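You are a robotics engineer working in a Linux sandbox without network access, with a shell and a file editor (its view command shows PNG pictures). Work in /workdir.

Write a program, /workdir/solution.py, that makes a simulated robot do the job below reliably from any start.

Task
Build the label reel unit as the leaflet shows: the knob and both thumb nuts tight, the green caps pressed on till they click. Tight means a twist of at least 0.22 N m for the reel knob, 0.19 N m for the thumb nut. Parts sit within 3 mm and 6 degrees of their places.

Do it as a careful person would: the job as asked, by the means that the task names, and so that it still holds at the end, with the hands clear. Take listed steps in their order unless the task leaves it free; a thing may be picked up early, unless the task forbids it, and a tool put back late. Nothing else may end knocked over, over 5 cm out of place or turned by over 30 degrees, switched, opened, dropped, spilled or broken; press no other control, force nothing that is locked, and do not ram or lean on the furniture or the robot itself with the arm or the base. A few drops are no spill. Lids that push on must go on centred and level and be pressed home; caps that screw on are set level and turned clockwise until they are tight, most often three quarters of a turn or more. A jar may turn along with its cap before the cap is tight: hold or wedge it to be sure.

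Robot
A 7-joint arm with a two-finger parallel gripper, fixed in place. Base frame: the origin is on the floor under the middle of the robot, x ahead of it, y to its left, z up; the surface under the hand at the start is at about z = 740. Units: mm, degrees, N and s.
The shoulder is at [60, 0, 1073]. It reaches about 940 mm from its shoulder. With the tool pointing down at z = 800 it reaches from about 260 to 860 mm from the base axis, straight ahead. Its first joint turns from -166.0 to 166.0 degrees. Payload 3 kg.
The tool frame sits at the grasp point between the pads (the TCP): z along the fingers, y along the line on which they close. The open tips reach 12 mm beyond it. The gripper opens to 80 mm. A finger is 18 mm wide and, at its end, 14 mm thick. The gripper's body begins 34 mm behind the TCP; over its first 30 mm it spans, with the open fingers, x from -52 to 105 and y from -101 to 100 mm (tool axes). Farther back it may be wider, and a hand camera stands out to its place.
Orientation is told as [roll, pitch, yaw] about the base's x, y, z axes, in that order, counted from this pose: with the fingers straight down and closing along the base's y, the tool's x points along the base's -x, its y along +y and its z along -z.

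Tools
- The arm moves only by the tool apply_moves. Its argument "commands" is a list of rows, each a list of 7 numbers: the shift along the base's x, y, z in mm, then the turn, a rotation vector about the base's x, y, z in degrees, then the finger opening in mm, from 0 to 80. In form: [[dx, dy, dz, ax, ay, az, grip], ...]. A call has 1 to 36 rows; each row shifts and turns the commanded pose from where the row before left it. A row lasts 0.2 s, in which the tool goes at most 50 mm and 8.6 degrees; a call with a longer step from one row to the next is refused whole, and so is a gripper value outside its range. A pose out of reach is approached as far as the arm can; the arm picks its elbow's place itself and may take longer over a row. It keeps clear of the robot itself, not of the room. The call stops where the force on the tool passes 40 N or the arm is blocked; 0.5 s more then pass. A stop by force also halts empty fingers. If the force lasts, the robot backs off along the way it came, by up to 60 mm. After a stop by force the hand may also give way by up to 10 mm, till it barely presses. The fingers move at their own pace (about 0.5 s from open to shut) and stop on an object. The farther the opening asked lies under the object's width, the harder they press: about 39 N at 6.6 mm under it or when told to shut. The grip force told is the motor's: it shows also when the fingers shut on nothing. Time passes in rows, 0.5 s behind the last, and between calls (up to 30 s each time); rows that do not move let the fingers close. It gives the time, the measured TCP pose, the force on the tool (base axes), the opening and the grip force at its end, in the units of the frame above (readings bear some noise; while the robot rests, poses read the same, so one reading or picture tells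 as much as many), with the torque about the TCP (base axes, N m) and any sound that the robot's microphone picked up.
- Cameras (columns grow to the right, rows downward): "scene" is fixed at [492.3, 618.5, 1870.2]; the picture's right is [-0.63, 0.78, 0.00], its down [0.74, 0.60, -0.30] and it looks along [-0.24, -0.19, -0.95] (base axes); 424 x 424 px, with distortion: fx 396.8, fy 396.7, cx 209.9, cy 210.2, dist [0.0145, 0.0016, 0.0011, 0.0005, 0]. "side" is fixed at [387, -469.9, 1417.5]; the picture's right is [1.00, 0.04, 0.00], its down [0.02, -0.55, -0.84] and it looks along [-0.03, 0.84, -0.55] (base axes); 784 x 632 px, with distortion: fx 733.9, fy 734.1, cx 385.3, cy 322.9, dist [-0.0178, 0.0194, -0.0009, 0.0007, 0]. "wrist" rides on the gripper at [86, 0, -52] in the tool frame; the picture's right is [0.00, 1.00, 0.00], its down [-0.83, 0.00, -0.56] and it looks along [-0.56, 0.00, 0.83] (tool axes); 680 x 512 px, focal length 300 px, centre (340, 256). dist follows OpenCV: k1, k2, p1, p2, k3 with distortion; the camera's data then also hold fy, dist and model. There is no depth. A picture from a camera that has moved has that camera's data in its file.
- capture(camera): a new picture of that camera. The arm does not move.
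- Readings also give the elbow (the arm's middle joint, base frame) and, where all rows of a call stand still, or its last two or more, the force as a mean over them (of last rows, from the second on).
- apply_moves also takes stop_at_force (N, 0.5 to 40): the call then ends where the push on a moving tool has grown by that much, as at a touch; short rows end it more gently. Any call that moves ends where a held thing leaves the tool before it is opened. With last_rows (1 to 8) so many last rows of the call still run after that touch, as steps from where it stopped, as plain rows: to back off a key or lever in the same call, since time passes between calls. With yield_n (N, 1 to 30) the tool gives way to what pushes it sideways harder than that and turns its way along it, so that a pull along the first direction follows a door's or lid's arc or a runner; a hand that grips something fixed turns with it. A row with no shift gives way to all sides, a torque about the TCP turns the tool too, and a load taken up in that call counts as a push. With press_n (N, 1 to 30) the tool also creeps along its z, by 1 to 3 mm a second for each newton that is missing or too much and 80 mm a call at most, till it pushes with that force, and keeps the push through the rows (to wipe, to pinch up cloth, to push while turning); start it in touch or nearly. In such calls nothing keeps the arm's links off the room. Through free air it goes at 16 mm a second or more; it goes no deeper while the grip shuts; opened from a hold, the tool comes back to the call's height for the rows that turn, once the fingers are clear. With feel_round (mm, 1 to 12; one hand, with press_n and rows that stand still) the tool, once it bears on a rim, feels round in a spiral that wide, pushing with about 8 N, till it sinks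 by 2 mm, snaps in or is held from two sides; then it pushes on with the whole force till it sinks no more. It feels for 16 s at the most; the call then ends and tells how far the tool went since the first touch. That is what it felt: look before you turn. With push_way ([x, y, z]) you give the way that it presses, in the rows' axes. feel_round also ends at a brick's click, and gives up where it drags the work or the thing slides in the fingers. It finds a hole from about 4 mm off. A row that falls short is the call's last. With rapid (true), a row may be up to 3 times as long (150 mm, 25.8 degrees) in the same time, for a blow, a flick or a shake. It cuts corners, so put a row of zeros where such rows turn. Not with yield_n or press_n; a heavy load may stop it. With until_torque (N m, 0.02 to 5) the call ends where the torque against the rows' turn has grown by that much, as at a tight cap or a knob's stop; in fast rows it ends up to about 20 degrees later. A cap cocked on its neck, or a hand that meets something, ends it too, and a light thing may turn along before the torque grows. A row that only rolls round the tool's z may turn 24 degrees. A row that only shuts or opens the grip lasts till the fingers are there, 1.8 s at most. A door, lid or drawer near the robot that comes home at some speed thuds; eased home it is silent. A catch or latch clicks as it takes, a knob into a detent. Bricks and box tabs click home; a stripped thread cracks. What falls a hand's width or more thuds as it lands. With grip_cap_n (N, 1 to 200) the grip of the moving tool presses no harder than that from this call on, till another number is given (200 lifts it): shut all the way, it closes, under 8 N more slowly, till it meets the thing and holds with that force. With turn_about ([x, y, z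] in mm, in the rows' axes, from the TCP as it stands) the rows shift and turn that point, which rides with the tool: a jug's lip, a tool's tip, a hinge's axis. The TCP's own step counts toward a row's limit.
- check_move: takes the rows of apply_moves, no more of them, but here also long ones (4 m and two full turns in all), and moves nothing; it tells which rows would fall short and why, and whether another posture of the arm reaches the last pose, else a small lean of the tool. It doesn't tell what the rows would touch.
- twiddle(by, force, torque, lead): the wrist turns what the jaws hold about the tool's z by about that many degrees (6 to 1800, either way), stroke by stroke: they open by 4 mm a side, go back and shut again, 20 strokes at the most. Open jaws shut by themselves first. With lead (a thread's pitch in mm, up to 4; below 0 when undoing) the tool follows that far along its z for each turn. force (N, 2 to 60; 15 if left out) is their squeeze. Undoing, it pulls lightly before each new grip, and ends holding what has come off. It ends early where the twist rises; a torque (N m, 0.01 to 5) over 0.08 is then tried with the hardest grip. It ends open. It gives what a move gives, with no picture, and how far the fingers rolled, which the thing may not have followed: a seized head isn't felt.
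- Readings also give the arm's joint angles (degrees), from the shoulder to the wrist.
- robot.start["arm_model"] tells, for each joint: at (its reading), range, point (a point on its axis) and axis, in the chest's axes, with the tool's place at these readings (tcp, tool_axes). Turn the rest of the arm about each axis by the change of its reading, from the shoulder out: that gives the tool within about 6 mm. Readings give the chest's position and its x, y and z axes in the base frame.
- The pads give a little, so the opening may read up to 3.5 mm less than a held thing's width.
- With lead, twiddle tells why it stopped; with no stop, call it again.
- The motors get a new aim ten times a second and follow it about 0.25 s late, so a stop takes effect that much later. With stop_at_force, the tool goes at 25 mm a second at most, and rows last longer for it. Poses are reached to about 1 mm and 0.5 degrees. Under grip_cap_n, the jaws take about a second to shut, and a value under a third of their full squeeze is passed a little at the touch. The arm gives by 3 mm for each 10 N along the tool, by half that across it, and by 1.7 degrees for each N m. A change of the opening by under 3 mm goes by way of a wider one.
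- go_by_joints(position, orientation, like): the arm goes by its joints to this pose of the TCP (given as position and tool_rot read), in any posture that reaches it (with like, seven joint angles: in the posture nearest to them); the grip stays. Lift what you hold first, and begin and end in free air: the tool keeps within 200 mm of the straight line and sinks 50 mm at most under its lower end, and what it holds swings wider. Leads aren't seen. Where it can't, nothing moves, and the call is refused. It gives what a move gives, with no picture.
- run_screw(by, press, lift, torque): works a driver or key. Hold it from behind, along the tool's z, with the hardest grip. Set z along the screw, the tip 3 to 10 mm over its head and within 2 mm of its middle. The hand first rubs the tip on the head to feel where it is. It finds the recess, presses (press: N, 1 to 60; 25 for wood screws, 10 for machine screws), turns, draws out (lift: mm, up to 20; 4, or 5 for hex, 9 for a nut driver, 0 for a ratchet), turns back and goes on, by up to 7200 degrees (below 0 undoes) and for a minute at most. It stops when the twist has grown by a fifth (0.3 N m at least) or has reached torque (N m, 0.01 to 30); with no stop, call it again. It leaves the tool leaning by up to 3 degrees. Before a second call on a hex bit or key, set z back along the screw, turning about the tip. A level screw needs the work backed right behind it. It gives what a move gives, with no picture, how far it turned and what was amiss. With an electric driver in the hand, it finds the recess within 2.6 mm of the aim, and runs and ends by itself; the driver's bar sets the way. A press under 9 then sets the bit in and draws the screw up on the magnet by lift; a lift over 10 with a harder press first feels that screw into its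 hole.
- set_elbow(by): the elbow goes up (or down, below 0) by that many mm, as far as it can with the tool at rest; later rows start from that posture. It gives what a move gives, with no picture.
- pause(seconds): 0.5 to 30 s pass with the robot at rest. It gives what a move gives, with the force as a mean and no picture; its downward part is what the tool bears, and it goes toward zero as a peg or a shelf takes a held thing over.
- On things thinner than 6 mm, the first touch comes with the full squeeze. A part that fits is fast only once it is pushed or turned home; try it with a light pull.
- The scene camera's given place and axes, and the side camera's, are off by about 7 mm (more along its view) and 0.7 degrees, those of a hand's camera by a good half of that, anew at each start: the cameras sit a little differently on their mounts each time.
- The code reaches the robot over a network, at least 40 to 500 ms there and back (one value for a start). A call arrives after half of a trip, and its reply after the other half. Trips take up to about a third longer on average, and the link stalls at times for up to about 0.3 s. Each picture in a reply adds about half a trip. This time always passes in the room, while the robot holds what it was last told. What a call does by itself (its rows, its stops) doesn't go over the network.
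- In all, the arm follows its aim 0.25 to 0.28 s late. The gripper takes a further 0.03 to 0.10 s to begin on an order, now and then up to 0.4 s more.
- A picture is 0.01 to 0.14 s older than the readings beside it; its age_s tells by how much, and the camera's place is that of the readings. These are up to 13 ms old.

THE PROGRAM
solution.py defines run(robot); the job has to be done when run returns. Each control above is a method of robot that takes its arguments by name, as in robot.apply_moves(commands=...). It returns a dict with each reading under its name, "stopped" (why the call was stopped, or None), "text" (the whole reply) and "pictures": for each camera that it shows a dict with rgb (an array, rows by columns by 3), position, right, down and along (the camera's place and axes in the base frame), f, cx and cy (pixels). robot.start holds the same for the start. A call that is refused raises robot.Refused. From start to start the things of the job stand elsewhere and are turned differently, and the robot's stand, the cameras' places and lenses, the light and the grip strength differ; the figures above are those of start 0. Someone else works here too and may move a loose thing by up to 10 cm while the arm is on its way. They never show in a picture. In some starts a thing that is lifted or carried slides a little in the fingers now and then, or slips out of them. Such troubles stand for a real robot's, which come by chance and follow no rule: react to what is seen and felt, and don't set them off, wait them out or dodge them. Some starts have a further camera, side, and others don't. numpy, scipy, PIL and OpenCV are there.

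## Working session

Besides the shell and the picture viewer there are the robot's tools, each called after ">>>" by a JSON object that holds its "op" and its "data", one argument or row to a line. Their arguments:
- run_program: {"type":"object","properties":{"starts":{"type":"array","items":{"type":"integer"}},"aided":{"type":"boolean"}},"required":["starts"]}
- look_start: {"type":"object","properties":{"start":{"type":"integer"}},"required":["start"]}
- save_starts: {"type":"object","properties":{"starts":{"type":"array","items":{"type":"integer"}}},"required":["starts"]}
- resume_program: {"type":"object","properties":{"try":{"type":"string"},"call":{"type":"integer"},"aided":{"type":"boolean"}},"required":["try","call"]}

Start 0 reads:
t: 0.0
position: [417.6, 317.4, 1097.6]
tool_rot: [0.0, 0.0, 0.0]
force: [0.8, 0.2, 0.1]
moment: [0.02, 0.01, 0.02]
width: 80.2
finger_force: 0.1
joint angles: [40.1, -13.0, 1.4, 129.1, 0.4, 63.9, 41.3]
elbow: [63.8, 6.5, 1398.9]
chest position: [0.1, -0.0, 1073.0]
chest axes: [[1.0, 0.0, 0.0], [0.0, 1.0, 0.0], [0.0, 0.0, 1.0]]
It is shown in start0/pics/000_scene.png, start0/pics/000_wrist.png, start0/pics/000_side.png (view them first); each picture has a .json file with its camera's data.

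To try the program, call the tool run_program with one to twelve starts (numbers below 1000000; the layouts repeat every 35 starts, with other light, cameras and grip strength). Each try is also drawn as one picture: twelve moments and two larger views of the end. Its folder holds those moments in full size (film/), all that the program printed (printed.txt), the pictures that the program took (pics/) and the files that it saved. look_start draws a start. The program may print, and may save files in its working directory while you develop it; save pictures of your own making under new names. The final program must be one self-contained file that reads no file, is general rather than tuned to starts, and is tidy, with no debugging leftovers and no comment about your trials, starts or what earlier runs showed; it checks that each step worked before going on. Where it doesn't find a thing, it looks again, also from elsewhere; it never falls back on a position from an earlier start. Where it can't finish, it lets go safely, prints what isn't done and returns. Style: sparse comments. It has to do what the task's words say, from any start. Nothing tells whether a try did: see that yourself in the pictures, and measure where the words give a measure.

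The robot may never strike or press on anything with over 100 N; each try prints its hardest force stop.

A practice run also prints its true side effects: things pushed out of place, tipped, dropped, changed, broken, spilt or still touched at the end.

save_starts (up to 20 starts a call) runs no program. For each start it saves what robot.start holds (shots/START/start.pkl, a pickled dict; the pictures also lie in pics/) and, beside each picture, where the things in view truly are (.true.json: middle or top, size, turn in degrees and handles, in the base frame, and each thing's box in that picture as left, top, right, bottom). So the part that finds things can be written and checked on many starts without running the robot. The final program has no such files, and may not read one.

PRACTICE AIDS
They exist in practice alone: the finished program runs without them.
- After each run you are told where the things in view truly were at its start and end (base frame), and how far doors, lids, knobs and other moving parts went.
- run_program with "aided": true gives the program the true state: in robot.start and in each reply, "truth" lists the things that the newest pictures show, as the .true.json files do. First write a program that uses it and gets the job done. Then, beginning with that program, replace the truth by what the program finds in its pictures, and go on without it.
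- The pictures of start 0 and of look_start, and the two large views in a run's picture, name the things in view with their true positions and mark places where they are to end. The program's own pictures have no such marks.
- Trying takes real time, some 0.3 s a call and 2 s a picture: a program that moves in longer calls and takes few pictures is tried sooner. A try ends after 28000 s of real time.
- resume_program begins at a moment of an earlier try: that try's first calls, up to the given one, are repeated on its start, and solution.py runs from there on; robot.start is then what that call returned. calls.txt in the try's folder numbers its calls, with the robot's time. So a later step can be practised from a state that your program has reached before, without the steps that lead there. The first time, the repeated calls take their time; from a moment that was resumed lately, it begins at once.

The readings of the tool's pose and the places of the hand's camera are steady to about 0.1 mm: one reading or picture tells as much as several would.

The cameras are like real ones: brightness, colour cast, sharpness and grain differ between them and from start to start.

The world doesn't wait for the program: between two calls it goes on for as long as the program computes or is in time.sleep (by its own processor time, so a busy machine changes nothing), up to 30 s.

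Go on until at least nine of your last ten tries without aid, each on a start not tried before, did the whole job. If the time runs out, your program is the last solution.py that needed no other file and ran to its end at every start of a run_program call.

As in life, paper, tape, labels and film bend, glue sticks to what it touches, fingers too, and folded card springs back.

```bash
cd /workdir; ls -laR . | head -50; cat start0/pics/*.json; nproc; free -g; python3 -c "import cv2, scipy, numpy; print(cv2.__version__, scipy.__version__, numpy.__version__)"
```

```text
.:
total 16
drwxr-xr-x  4 agent agent 4096 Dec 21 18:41 .
drwxr-xr-x 22 root  root  4096 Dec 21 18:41 ..
drwxr-xr-x  2 agent agent 4096 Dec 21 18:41 pics
drwxr-xr-x  3 agent agent 4096 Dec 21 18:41 start0

./pics:
total 8
drwxr-xr-x 2 agent agent 4096 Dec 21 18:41 .
drwxr-xr-x 4 agent agent 4096 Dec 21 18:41 ..

./start0:
total 12
drwxr-xr-x 3 agent agent 4096 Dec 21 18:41 .
drwxr-xr-x 4 agent agent 4096 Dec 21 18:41 ..
drwxr-xr-x 2 agent agent 4096 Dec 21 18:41 pics

./start0/pics:
total 1264
drwxr-xr-x 2 agent agent   4096 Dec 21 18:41 .
drwxr-xr-x 3 agent agent   4096 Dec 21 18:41 ..
-rw-r--r-- 1 agent agent    270 Jan  1  1970 000_scene.json
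-rw-r--r-- 1 agent agent 238738 Jan  1  1970 000_scene.png
-rw-r--r-- 1 agent agent    274 Jan  1  1970 000_side.json
-rw-r--r-- 1 agent agent 580253 Jan  1  1970 000_side.png
-rw-r--r-- 1 agent agent    192 Jan  1  1970 000_wrist.json
-rw-r--r-- 1 agent agent 447491 Jan  1  1970 000_wrist.png
{"position": [492.3, 618.5, 1870.2], "right": [-0.627, 0.779, 0.0], "down": [0.7422, 0.5973, -0.304], "along": [-0.2368, -0.1906, -0.9527], "f": 396.8, "cx": 209.9, "cy": 210.2, "fy": 396.7, "dist": [0.0145, 0.0016, 0.0011, 0.0005, 0], "model": "radial", "age_s": 0.085}{"position": [387.0, -469.9, 1417.5], "right": [0.9992, 0.0405, 0.0], "down": [0.0222, -0.5465, -0.8371], "along": [-0.0339, 0.8365, -0.547], "f": 733.9, "cx": 385.3, "cy": 322.9, "fy": 734.1, "dist": [-0.0178, 0.0194, -0.0009, 0.0007, 0], "model": "radial", "age_s": 0.093}{"position": [331.8, 318.1, 1149.8], "right": [-0.0016, 1.0, -0.0003], "down": [0.8272, 0.0016, 0.562], "along": [0.562, 0.0007, -0.8272], "f": 299.5, "cx": 340.0, "cy": 256.0, "age_s": 0.074}2
               total        used        free      shared  buff/cache   available
Mem:               3           0           3           0           0           3
Swap:              0           0           0
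4.12.0 1.16.1 2.3.5
```

View /workdir/start0/pics/000_scene.png

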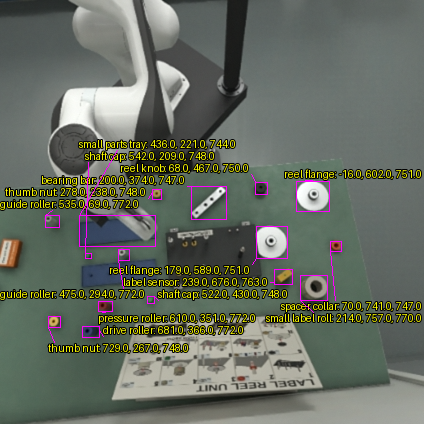

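View /workdir/start0/pics/000_wrist.png

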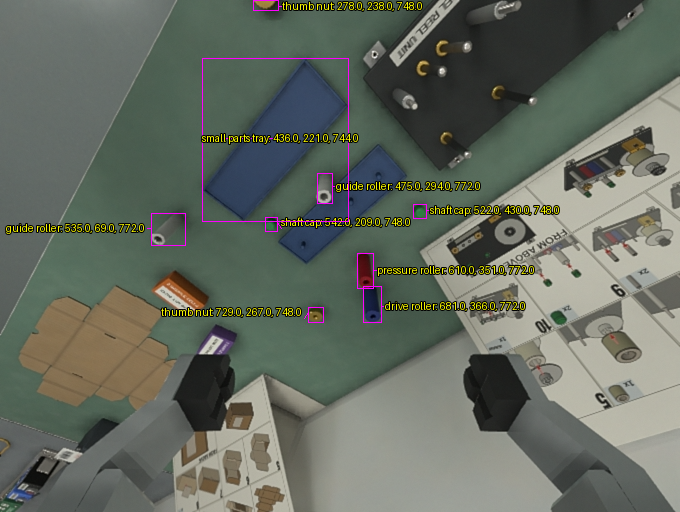

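View /workdir/start0/pics/000_side.png

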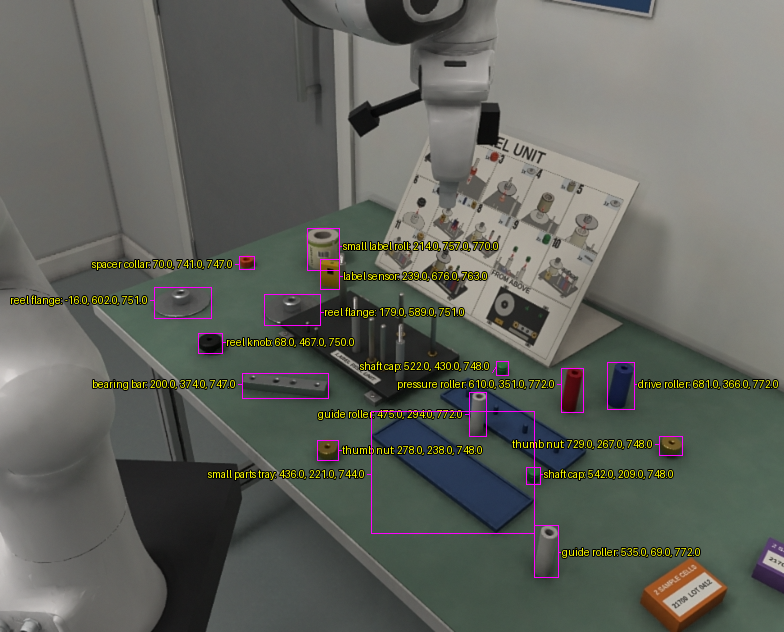

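>>> {"op": "save_starts", "data": {
  "starts": [0,1,2,3,4,5,6,7,8,9,10,11,12,13,14,15,16,17,18,19]
}}

```text
shots/0: start.pkl, pics/000_scene.true.json, pics/000_wrist.true.json, pics/000_side.true.json
shots/1: start.pkl, pics/000_scene.true.json, pics/000_wrist.true.json, pics/000_side.true.json
shots/2: start.pkl, pics/000_scene.true.json, pics/000_wrist.true.json, pics/000_side.true.json
shots/3: start.pkl, pics/000_scene.true.json, pics/000_wrist.true.json, pics/000_side.true.json
shots/4: start.pkl, pics/000_scene.true.json, pics/000_wrist.true.json, pics/000_side.true.json
shots/5: start.pkl, pics/000_scene.true.json, pics/000_wrist.true.json, pics/000_side.true.json
shots/6: start.pkl, pics/000_scene.true.json, pics/000_wrist.true.json, pics/000_side.true.json
shots/7: start.pkl, pics/000_scene.true.json, pics/000_wrist.true.json, pics/000_side.true.json
shots/8: start.pkl, pics/000_scene.true.json, pics/000_wrist.true.json, pics/000_side.true.json
shots/9: start.pkl, pics/000_scene.true.json, pics/000_wrist.true.json, pics/000_side.true.json
shots/10: start.pkl, pics/000_scene.true.json, pics/000_wrist.true.json, pics/000_side.true.json
shots/11: start.pkl, pics/000_scene.true.json, pics/000_wrist.true.json, pics/000_side.true.json
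shots/12: start.pkl, pics/000_scene.true.json, pics/000_wrist.true.json, pics/000_side.true.json
shots/13: start.pkl, pics/000_scene.true.json, pics/000_wrist.true.json, pics/000_side.true.json
shots/14: start.pkl, pics/000_scene.true.json, pics/000_wrist.true.json, pics/000_side.true.json
shots/15: start.pkl, pics/000_scene.true.json, pics/000_wrist.true.json, pics/000_side.true.json
shots/16: start.pkl, pics/000_scene.true.json, pics/000_wrist.true.json, pics/000_side.true.json
shots/17: start.pkl, pics/000_scene.true.json, pics/000_wrist.true.json, pics/000_side.true.json
shots/18: start.pkl, pics/000_scene.true.json, pics/000_wrist.true.json, pics/000_side.true.json
shots/19: start.pkl, pics/000_scene.true.json, pics/000_wrist.true.json, pics/000_side.true.json
```

>>> {"op": "save_starts", "data": {
  "starts": [20,21,22,23,24,25,26,27,28,29,30,31,32,33,34]
}}

```text
shots/20: start.pkl, pics/000_scene.true.json, pics/000_wrist.true.json, pics/000_side.true.json
shots/21: start.pkl, pics/000_scene.true.json, pics/000_wrist.true.json, pics/000_side.true.json
shots/22: start.pkl, pics/000_scene.true.json, pics/000_wrist.true.json, pics/000_side.true.json
shots/23: start.pkl, pics/000_scene.true.json, pics/000_wrist.true.json, pics/000_side.true.json
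shots/24: start.pkl, pics/000_scene.true.json, pics/000_wrist.true.json, pics/000_side.true.json
shots/25: start.pkl, pics/000_scene.true.json, pics/000_wrist.true.json, pics/000_side.true.json
shots/26: start.pkl, pics/000_scene.true.json, pics/000_wrist.true.json, pics/000_side.true.json
shots/27: start.pkl, pics/000_scene.true.json, pics/000_wrist.true.json, pics/000_side.true.json
shots/28: start.pkl, pics/000_scene.true.json, pics/000_wrist.true.json, pics/000_side.true.json
shots/29: start.pkl, pics/000_scene.true.json, pics/000_wrist.true.json, pics/000_side.true.json
shots/30: start.pkl, pics/000_scene.true.json, pics/000_wrist.true.json, pics/000_side.true.json
shots/31: start.pkl, pics/000_scene.true.json, pics/000_wrist.true.json, pics/000_side.true.json
shots/32: start.pkl, pics/000_scene.true.json, pics/000_wrist.true.json, pics/000_side.true.json
shots/33: start.pkl, pics/000_scene.true.json, pics/000_wrist.true.json, pics/000_side.true.json
shots/34: start.pkl, pics/000_scene.true.json, pics/000_wrist.true.json, pics/000_side.true.json
```

```bash
cd /workdir; ls shots/0 shots/0/pics; cat shots/0/pics/000_scene.true.json; echo; python3 -c "
import pickle
s=pickle.load(open('shots/0/start.pkl','rb'))
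for k,v in s.items():
    if k!='pictures': print(k,':',v)
for k,v in s['pictures'].items(): print(k,{a:(b if a!='rgb' else b.shape) for a,b in v.items()})
"
```

```text
shots/0:
pics
start.pkl

shots/0/pics:
000_scene.json
000_scene.png
000_scene.true.json
000_side.json
000_side.png
000_side.true.json
000_wrist.json
000_wrist.png
000_wrist.true.json
{"time_s": 0.0, "things": [{"name": "spacer collar", "centre": [70.0, 741.0, 747.0], "size": [26.0, 26.0, 14.0], "yaw": -79.0, "tilt": 0, "foot_top_z": [740.0, 754.0], "box": [330, 241, 341, 251]}, {"name": "reel flange", "centre": [179.0, 589.0, 751.0], "size": [96.0, 96.0, 22.0], "yaw": 164.0, "tilt": 0, "foot_top_z": [740.0, 762.0], "box": [256, 226, 287, 258]}, {"name": "reel flange", "centre": [-16.0, 602.0, 751.0], "size": [96.0, 96.0, 22.0], "yaw": 156.0, "tilt": 0, "foot_top_z": [740.0, 762.0], "box": [296, 181, 329, 211]}, {"name": "small label roll", "centre": [214.0, 757.0, 770.0], "size": [59.0, 59.0, 60.0], "yaw": -132.0, "tilt": 0, "foot_top_z": [740.0, 800.0], "box": [300, 275, 327, 300]}, {"name": "label sensor", "centre": [239.0, 676.0, 763.0], "size": [40.0, 18.0, 46.0], "yaw": -16.0, "tilt": 0, "foot_top_z": [740.0, 786.0], "box": [274, 269, 292, 284]}, {"name": "drive roller", "centre": [681.0, 366.0, 772.0], "size": [26.0, 26.0, 64.0], "yaw": 87.0, "tilt": 0, "foot_top_z": [740.0, 804.0], "box": [82, 326, 99, 337]}, {"name": "pressure roller", "centre": [610.0, 351.0, 772.0], "size": [22.0, 22.0, 64.0], "yaw": 142.0, "tilt": 0, "foot_top_z": [740.0, 804.0], "box": [98, 301, 112, 311]}, {"name": "guide roller", "centre": [535.0, 69.0, 772.0], "size": [18.0, 18.0, 64.0], "yaw": 48.0, "tilt": 0, "foot_top_z": [740.0, 804.0], "box": [45, 215, 59, 227]}, {"name": "guide roller", "centre": [475.0, 294.0, 772.0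], "size": [18.0, 18.0, 64.0], "yaw": 50.0, "tilt": 0, "foot_top_z": [740.0, 804.0], "box": [118, 249, 129, 260]}, {"name": "bearing bar", "centre": [200.0, 374.0, 747.0], "size": [124.0, 22.0, 14.0], "yaw": 173.0, "tilt": 0, "foot_top_z": [740.0, 754.0], "box": [191, 186, 226, 219]}, {"name": "reel knob", "centre": [68.0, 467.0, 750.0], "size": [36.0, 36.0, 21.0], "yaw": -62.0, "tilt": 0, "foot_top_z": [740.0, 761.0], "box": [255, 182, 267, 194]}, {"name": "thumb nut", "centre": [278.0, 238.0, 748.0], "size": [26.0, 26.0, 17.0], "yaw": -53.0, "tilt": 0, "foot_top_z": [740.0, 757.0], "box": [152, 189, 161, 199]}, {"name": "thumb nut", "centre": [729.0, 267.0, 748.0], "size": [26.0, 26.0, 17.0], "yaw": -153.0, "tilt": 0, "foot_top_z": [740.0, 757.0], "box": [48, 316, 60, 327]}, {"name": "shaft cap", "centre": [522.0, 430.0, 748.0], "size": [16.0, 16.0, 16.0], "yaw": 19.0, "tilt": 0, "foot_top_z": [740.0, 756.0], "box": [147, 296, 154, 303]}, {"name": "shaft cap", "centre": [542.0, 209.0, 748.0], "size": [16.0, 16.0, 16.0], "yaw": -158.0, "tilt": 0, "foot_top_z": [740.0, 756.0], "box": [85, 253, 91, 258]}, {"name": "small parts tray", "centre": [436.0, 221.0, 744.0], "size": [220.0, 70.0, 8.0], "yaw": -45.0, "tilt": 0, "foot_top_z": [740.0, 748.0], "box": [79, 215, 155, 246]}]}
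stopped : None
text : t: 0.0
position: [417.6, 317.4, 1097.6]
tool_rot: [0.0, 0.0, 0.0]
force: [0.8, 0.2, 0.1]
moment: [0.02, 0.01, 0.02]
width: 80.2
finger_force: 0.1
joint angles: [40.1, -13.0, 1.4, 129.1, 0.4, 63.9, 41.3]
elbow: [63.8, 6.5, 1398.9]
chest position: [0.1, -0.0, 1073.0]
chest axes: [[1.0, 0.0, 0.0], [0.0, 1.0, 0.0], [0.0, 0.0, 1.0]]
t : 0.0
position : [417.6, 317.4, 1097.6]
tool_rot : [0.0, 0.0, 0.0]
force : [0.8, 0.2, 0.1]
moment : [0.02, 0.01, 0.02]
width : 80.2
finger_force : 0.1
joint angles : [40.1, -13.0, 1.4, 129.1, 0.4, 63.9, 41.3]
elbow : [63.8, 6.5, 1398.9]
chest position : [0.1, -0.0, 1073.0]
chest axes : [[1.0, 0.0, 0.0], [0.0, 1.0, 0.0], [0.0, 0.0, 1.0]]
arm_model : {'at': [40.06, -13.03, 1.44, 129.15, 0.36, 63.89, 41.29], 'range': [[-164.0, 164.0], [-99.0, 99.0], [-164.0, 164.0], [6.0, 174.0], [-164.0, 164.0], [-33.0, 179.0], [-209.0, 119.0]], 'point': [[60.0, 0.0, 0.0], [60.0, 0.0, 0.0], [5.5, -45.9, 307.9], [65.6, 7.4, 326.5], [351.6, 259.4, 231.5], [351.6, 259.4, 231.5], [417.7, 317.4, 124.5]], 'axis': [[0.0, 0.0, 1.0], [-0.6435, 0.7654, 0.0], [-0.1726, -0.1451, 0.9742], [-0.6621, 0.7494, -0.0057], [0.6746, 0.5926, -0.4403], [-0.66, 0.7513, -0.0001], [-0.0001, -0.0001, -1.0]], 'slides': [False, False, False, False, False, False, False], 'tcp': [417.7, 317.4, 24.5], 'tool_axes': [[-1.0, -0.0001, 0.0001], [-0.0001, 1.0, -0.0001], [-0.0001, -0.0001, -1.0]]}
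scene {'position': array([ 492.3,  618.5, 1870.2]), 'right': array([-0.627,  0.779,  0.   ]), 'down': array([ 0.7422,  0.5973, -0.304 ]), 'along': array([-0.2368, -0.1906, -0.9527]), 'f': 396.8, 'cx': 209.9, 'cy': 210.2, 'fy': 396.7, 'dist': array([0.0145, 0.0016, 0.0011, 0.0005, 0.    ]), 'model': 'radial', 'age_s': 0.085, 'rgb': (424, 424, 3)}
wrist {'position': array([ 331.8,  318.1, 1149.8]), 'right': array([-1.6e-03,  1.0e+00, -3.0e-04]), 'down': array([0.8272, 0.0016, 0.562 ]), 'along': array([ 5.620e-01,  7.000e-04, -8.272e-01]), 'f': 299.5, 'cx': 340.0, 'cy': 256.0, 'age_s': 0.074, 'rgb': (512, 680, 3)}
side {'position': array([ 387. , -469.9, 1417.5]), 'right': array([0.9992, 0.0405, 0.    ]), 'down': array([ 0.0222, -0.5465, -0.8371]), 'along': array([-0.0339,  0.8365, -0.547 ]), 'f': 733.9, 'cx': 385.3, 'cy': 322.9, 'fy': 734.1, 'dist': array([-0.0178,  0.0194, -0.0009,  0.0007,  0.    ]), 'model': 'radial', 'age_s': 0.093, 'rgb': (632, 784, 3)}
```

```bash
cd /workdir; mkdir -p dev; python3 -c "
import pickle, cv2, numpy as np
ims=[];
for i in range(35):
    s=pickle.load(open(f'shots/{i}/start.pkl','rb'))
    print(i,s['position'],s['joint angles'],s['chest position'],{k:(v['rgb'].shape[:2],v['f'],np.round(v['position']).tolist()) for k,v in s['pictures'].items()})
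    im=cv2.resize(s['pictures']['scene']['rgb'][...,::-1],(424,424))
    cv2.putText(im,str(i),(5,20),0,0.7,(0,255,255),2)
    ims.append(im)
ims.append(ims[0]*0)
for k in range(3):
    cv2.imwrite(f'dev/scenes{k}.png',np.vstack([np.hstack(ims[k*12+r*4:k*12+r*4+4]) for r in range(3)]))
"
```

```text
0 [417.6, 317.4, 1097.6] [40.1, -13.0, 1.4, 129.1, 0.4, 63.9, 41.3] [0.1, -0.0, 1073.0] {'scene': ((424, 424), 396.8, [492.0, 618.0, 1870.0]), 'wrist': ((512, 680), 299.5, [332.0, 318.0, 1150.0]), 'side': ((632, 784), 733.9, [387.0, -470.0, 1418.0])}
1 [380.9, 323.8, 1043.2] [45.0, -13.8, 0.2, 138.3, 0.1, 55.5, 45.2] [-0.0, -0.1, 1073.0] {'scene': ((424, 424), 450.3, [610.0, 316.0, 1883.0]), 'wrist': ((512, 680), 299.5, [295.0, 323.0, 1096.0]), 'side': ((632, 784), 834.5, [540.0, -900.0, 1650.0])}
2 [393.4, 314.4, 1090.2] [41.8, -16.2, 1.5, 133.4, 0.5, 62.8, 43.0] [-0.1, -0.1, 1072.9] {'scene': ((424, 424), 435.2, [192.0, 215.0, 1902.0]), 'wrist': ((512, 680), 299.5, [306.0, 314.0, 1143.0]), 'side': ((632, 784), 759.7, [416.0, -444.0, 1490.0])}
3 [193.8, 503.8, 1052.9] [75.0, -3.3, 0.1, 125.3, 0.0, 58.1, 75.1] [-0.1, 0.1, 1072.9] {'scene': ((424, 424), 393.0, [295.0, 168.0, 1886.0]), 'wrist': ((512, 680), 299.5, [107.0, 505.0, 1106.0]), 'side': ((632, 784), 834.5, [638.0, -701.0, 1785.0])}
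4 [340.2, -345.6, 1123.1] [1.7, -29.6, -45.5, 131.1, -21.8, 72.0, -32.8] [-0.1, -0.1, 1073.0] {'scene': ((424, 424), 363.5, [742.0, -66.0, 1831.0]), 'wrist': ((512, 680), 299.5, [254.0, -345.0, 1175.0]), 'side': ((632, 784), 759.4, [354.0, -651.0, 1544.0])}
5 [314.4, 369.5, 1097.7] [63.0, -18.4, -7.0, 134.3, -2.4, 64.0, 57.4] [0.1, 0.1, 1072.9] {'scene': ((424, 424), 441.2, [392.0, 23.0, 1861.0]), 'wrist': ((512, 680), 299.5, [227.0, 370.0, 1150.0]), 'side': ((632, 784), 731.2, [562.0, -447.0, 1530.0])}
6 [415.5, -61.6, 1143.4] [-8.5, -36.0, -1.1, 142.0, -0.6, 74.0, -9.2] [0.0, -0.0, 1073.1] {'scene': ((424, 424), 408.7, [281.0, 81.0, 1913.0]), 'wrist': ((512, 680), 299.5, [330.0, -62.0, 1196.0]), 'side': ((632, 784), 771.0, [728.0, -503.0, 1610.0])}
7 [455.9, -148.5, 1133.6] [-19.1, -24.2, -1.3, 134.3, -0.6, 69.9, -20.1] [0.2, 0.1, 1072.8] {'scene': ((424, 424), 445.1, [431.0, 384.0, 1881.0]), 'wrist': ((512, 680), 299.5, [370.0, -148.0, 1186.0]), 'side': ((632, 784), 814.2, [-39.0, -404.0, 1488.0])}
8 [304.6, 377.6, 1100.2] [78.4, -19.3, -19.6, 133.7, -7.0, 64.8, 62.8] [0.1, -0.3, 1072.8] {'scene': ((424, 424), 406.9, [345.0, 381.0, 1871.0]), 'wrist': ((512, 680), 299.5, [219.0, 377.0, 1152.0]), 'side': ((632, 784), 684.5, [901.0, -312.0, 1404.0])}
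9 [-142.8, 463.7, 1053.4] [82.3, -6.9, 30.7, 128.2, 4.1, 57.8, 110.5] [-0.1, -0.1, 1073.2] {'scene': ((424, 424), 474.4, [194.0, 253.0, 1815.0]), 'wrist': ((512, 680), 299.5, [-230.0, 463.0, 1106.0]), 'side': ((632, 784), 710.4, [860.0, 188.0, 1527.0])}
10 [382.7, 229.4, 1130.0] [34.0, -29.0, 1.2, 138.8, 0.6, 70.2, 34.8] [-0.2, -0.1, 1073.0] {'scene': ((424, 424), 473.5, [31.0, -16.0, 2174.0]), 'wrist': ((512, 680), 299.5, [296.0, 230.0, 1182.0]), 'side': ((632, 784), 727.6, [-238.0, 418.0, 1675.0])}
11 [190.4, 321.2, 1091.9] [67.0, -37.5, 0.8, 150.6, 0.5, 66.9, 67.4] [0.1, 0.0, 1073.0] {'scene': ((424, 424), 430.4, [320.0, 105.0, 1885.0]), 'wrist': ((512, 680), 299.5, [104.0, 322.0, 1144.0]), 'side': ((632, 784), 834.5, [484.0, -569.0, 1415.0])}
12 [416.3, -110.1, 1040.6] [-16.0, -29.0, -1.2, 152.3, -0.7, 56.7, -16.7] [-0.0, 0.2, 1072.9] {'scene': ((424, 424), 428.2, [633.0, 60.0, 1861.0]), 'wrist': ((512, 680), 299.5, [330.0, -111.0, 1093.0]), 'side': ((632, 784), 608.5, [184.0, 607.0, 1516.0])}
13 [-13.6, 538.2, 1040.5] [96.6, 1.1, 1.1, 122.0, 0.0, 57.0, 97.8] [-0.1, 0.0, 1072.8] {'scene': ((424, 424), 429.8, [335.0, 201.0, 1845.0]), 'wrist': ((512, 680), 299.5, [-99.0, 539.0, 1093.0]), 'side': ((632, 784), 834.5, [570.0, -352.0, 1976.0])}
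14 [447.9, 26.6, 1077.4] [3.5, -28.3, 0.4, 146.1, 0.2, 62.2, 3.8] [0.2, 0.1, 1073.1] {'scene': ((424, 424), 507.2, [390.0, 35.0, 2196.0]), 'wrist': ((512, 680), 299.5, [361.0, 27.0, 1130.0]), 'side': ((632, 784), 834.5, [-620.0, 582.0, 1779.0])}
15 [350.9, -334.9, 1125.1] [2.9, -29.7, -44.8, 131.1, -21.5, 72.2, -31.0] [-0.1, -0.0, 1072.8] {'scene': ((424, 424), 423.2, [308.0, 33.0, 1819.0]), 'wrist': ((512, 680), 299.5, [264.0, -335.0, 1177.0]), 'side': ((632, 784), 669.4, [151.0, 639.0, 1420.0])}
16 [409.0, 335.8, 1089.8] [42.9, -11.6, 0.9, 128.9, 0.2, 62.8, 43.7] [-0.0, -0.1, 1073.0] {'scene': ((424, 424), 566.5, [256.0, 137.0, 2190.0]), 'wrist': ((512, 680), 299.5, [322.0, 336.0, 1142.0]), 'side': ((632, 784), 642.5, [-124.0, 811.0, 1494.0])}
17 [374.9, 54.0, 1119.9] [14.6, -44.1, -4.0, 150.6, -2.9, 73.4, 12.6] [0.0, -0.2, 1073.1] {'scene': ((424, 424), 476.0, [144.0, 339.0, 1828.0]), 'wrist': ((512, 680), 299.5, [289.0, 54.0, 1172.0]), 'side': ((632, 784), 614.8, [780.0, -290.0, 1518.0])}
18 [221.5, 497.3, 1074.5] [71.2, -4.3, 0.8, 123.1, 0.1, 61.2, 71.9] [0.1, 0.1, 1073.0] {'scene': ((424, 424), 384.5, [562.0, 358.0, 1882.0]), 'wrist': ((512, 680), 299.5, [134.0, 498.0, 1127.0]), 'side': ((632, 784), 731.1, [449.0, -446.0, 1411.0])}
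19 [466.7, -229.4, 1079.3] [20.8, -21.0, -46.6, 132.5, -16.9, 63.3, -16.1] [0.1, -0.0, 1073.1] {'scene': ((424, 424), 413.2, [627.0, -80.0, 1902.0]), 'wrist': ((512, 680), 299.5, [380.0, -229.0, 1132.0]), 'side': ((632, 784), 660.1, [155.0, 467.0, 1655.0])}
20 [235.3, 499.7, 1120.3] [69.6, -5.0, 1.0, 117.1, 0.1, 67.9, 70.6] [-0.1, -0.0, 1072.9] {'scene': ((424, 424), 471.8, [206.0, 88.0, 1839.0]), 'wrist': ((512, 680), 299.5, [150.0, 499.0, 1173.0]), 'side': ((632, 784), 750.5, [-487.0, 530.0, 1453.0])}
21 [358.7, 104.1, 1121.3] [29.5, -45.2, -8.4, 150.7, -6.2, 74.3, 25.3] [-0.1, -0.0, 1073.2] {'scene': ((424, 424), 420.1, [237.0, 175.0, 1810.0]), 'wrist': ((512, 680), 299.5, [272.0, 105.0, 1174.0]), 'side': ((632, 784), 637.3, [700.0, -188.0, 1557.0])}
22 [388.8, -49.4, 1102.3] [-3.7, -40.9, -4.1, 151.3, -2.9, 69.6, -5.9] [0.0, 0.1, 1073.1] {'scene': ((424, 424), 423.3, [438.0, -19.0, 1872.0]), 'wrist': ((512, 680), 299.5, [304.0, -50.0, 1155.0]), 'side': ((632, 784), 692.4, [898.0, -483.0, 1452.0])}
23 [469.4, 123.5, 1052.8] [16.5, -19.6, 0.3, 142.4, 0.1, 57.2, 16.7] [0.1, 0.0, 1073.0] {'scene': ((424, 424), 438.2, [323.0, -61.0, 1868.0]), 'wrist': ((512, 680), 299.5, [384.0, 124.0, 1105.0]), 'side': ((632, 784), 834.5, [228.0, -700.0, 2005.0])}
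24 [410.6, 209.1, 1131.5] [29.4, -26.8, 1.2, 136.8, 0.6, 70.0, 30.3] [-0.0, -0.1, 1073.0] {'scene': ((424, 424), 342.9, [573.0, 39.0, 1816.0]), 'wrist': ((512, 680), 299.5, [325.0, 210.0, 1184.0]), 'side': ((632, 784), 644.0, [919.0, -339.0, 1406.0])}
25 [442.2, 180.2, 1145.2] [23.5, -24.5, 1.5, 132.8, 0.7, 71.6, 24.7] [-0.0, -0.1, 1072.9] {'scene': ((424, 424), 408.6, [476.0, 610.0, 1842.0]), 'wrist': ((512, 680), 299.5, [356.0, 180.0, 1197.0]), 'side': ((632, 784), 738.2, [762.0, -385.0, 1481.0])}
26 [280.4, 414.2, 1038.0] [61.5, -11.1, 0.5, 136.4, 0.1, 54.8, 61.9] [-0.1, -0.0, 1073.0] {'scene': ((424, 424), 482.1, [358.0, -0.0, 1817.0]), 'wrist': ((512, 680), 299.5, [194.0, 414.0, 1090.0]), 'side': ((632, 784), 834.5, [715.0, -647.0, 1749.0])}
27 [453.1, 256.5, 1110.5] [31.6, -15.1, 1.4, 129.3, 0.4, 65.8, 32.8] [0.0, 0.1, 1072.9] {'scene': ((424, 424), 494.6, [266.0, 672.0, 1832.0]), 'wrist': ((512, 680), 299.5, [366.0, 258.0, 1163.0]), 'side': ((632, 784), 834.5, [340.0, -583.0, 1544.0])}
28 [32.8, 414.8, 1074.5] [64.3, -26.0, 27.3, 141.9, 13.1, 62.2, 83.0] [-0.1, -0.1, 1073.0] {'scene': ((424, 424), 445.5, [-44.0, 284.0, 1906.0]), 'wrist': ((512, 680), 299.5, [-54.0, 414.0, 1127.0]), 'side': ((632, 784), 692.5, [637.0, -388.0, 1533.0])}
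29 [366.4, 276.4, 1085.4] [41.2, -24.3, 0.8, 141.5, 0.4, 62.7, 41.8] [-0.0, 0.0, 1073.0] {'scene': ((424, 424), 566.5, [575.0, -933.0, 1580.0]), 'wrist': ((512, 680), 299.5, [279.0, 276.0, 1138.0]), 'side': ((632, 784), 641.4, [-285.0, 454.0, 1409.0])}
30 [349.6, 336.3, 1091.3] [49.0, -18.8, 0.2, 135.8, 0.1, 63.0, 49.2] [-0.1, -0.0, 1072.9] {'scene': ((424, 424), 545.3, [227.0, 86.0, 2166.0]), 'wrist': ((512, 680), 299.5, [263.0, 335.0, 1144.0]), 'side': ((632, 784), 692.4, [647.0, -292.0, 1607.0])}
31 [266.7, 409.7, 1056.9] [62.5, -14.2, 0.7, 136.6, 0.2, 57.7, 63.1] [-0.1, 0.1, 1072.9] {'scene': ((424, 424), 566.5, [305.0, 14.0, 2162.0]), 'wrist': ((512, 680), 299.5, [180.0, 409.0, 1109.0]), 'side': ((632, 784), 718.6, [670.0, -420.0, 1426.0])}
32 [139.7, 502.1, 1114.9] [77.5, -8.5, 3.3, 121.7, 0.5, 66.7, 80.5] [-0.0, 0.1, 1073.1] {'scene': ((424, 424), 491.7, [318.0, -95.0, 2194.0]), 'wrist': ((512, 680), 299.5, [54.0, 501.0, 1167.0]), 'side': ((632, 784), 730.7, [537.0, -401.0, 1607.0])}
33 [522.7, -94.5, 1135.1] [-9.7, -15.4, -1.7, 125.9, -0.5, 69.5, -11.2] [0.1, -0.2, 1073.1] {'scene': ((424, 424), 393.6, [328.0, 253.0, 1867.0]), 'wrist': ((512, 680), 299.5, [435.0, -94.0, 1188.0]), 'side': ((632, 784), 834.5, [-548.0, 365.0, 1720.0])}
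34 [489.6, -110.2, 1114.8] [-11.6, -19.9, -2.5, 133.2, -0.9, 66.7, -13.7] [0.2, -0.2, 1073.1] {'scene': ((424, 424), 535.1, [763.0, 128.0, 2224.0]), 'wrist': ((512, 680), 299.5, [404.0, -109.0, 1167.0]), 'side': ((632, 784), 604.8, [169.0, 549.0, 1622.0])}
```

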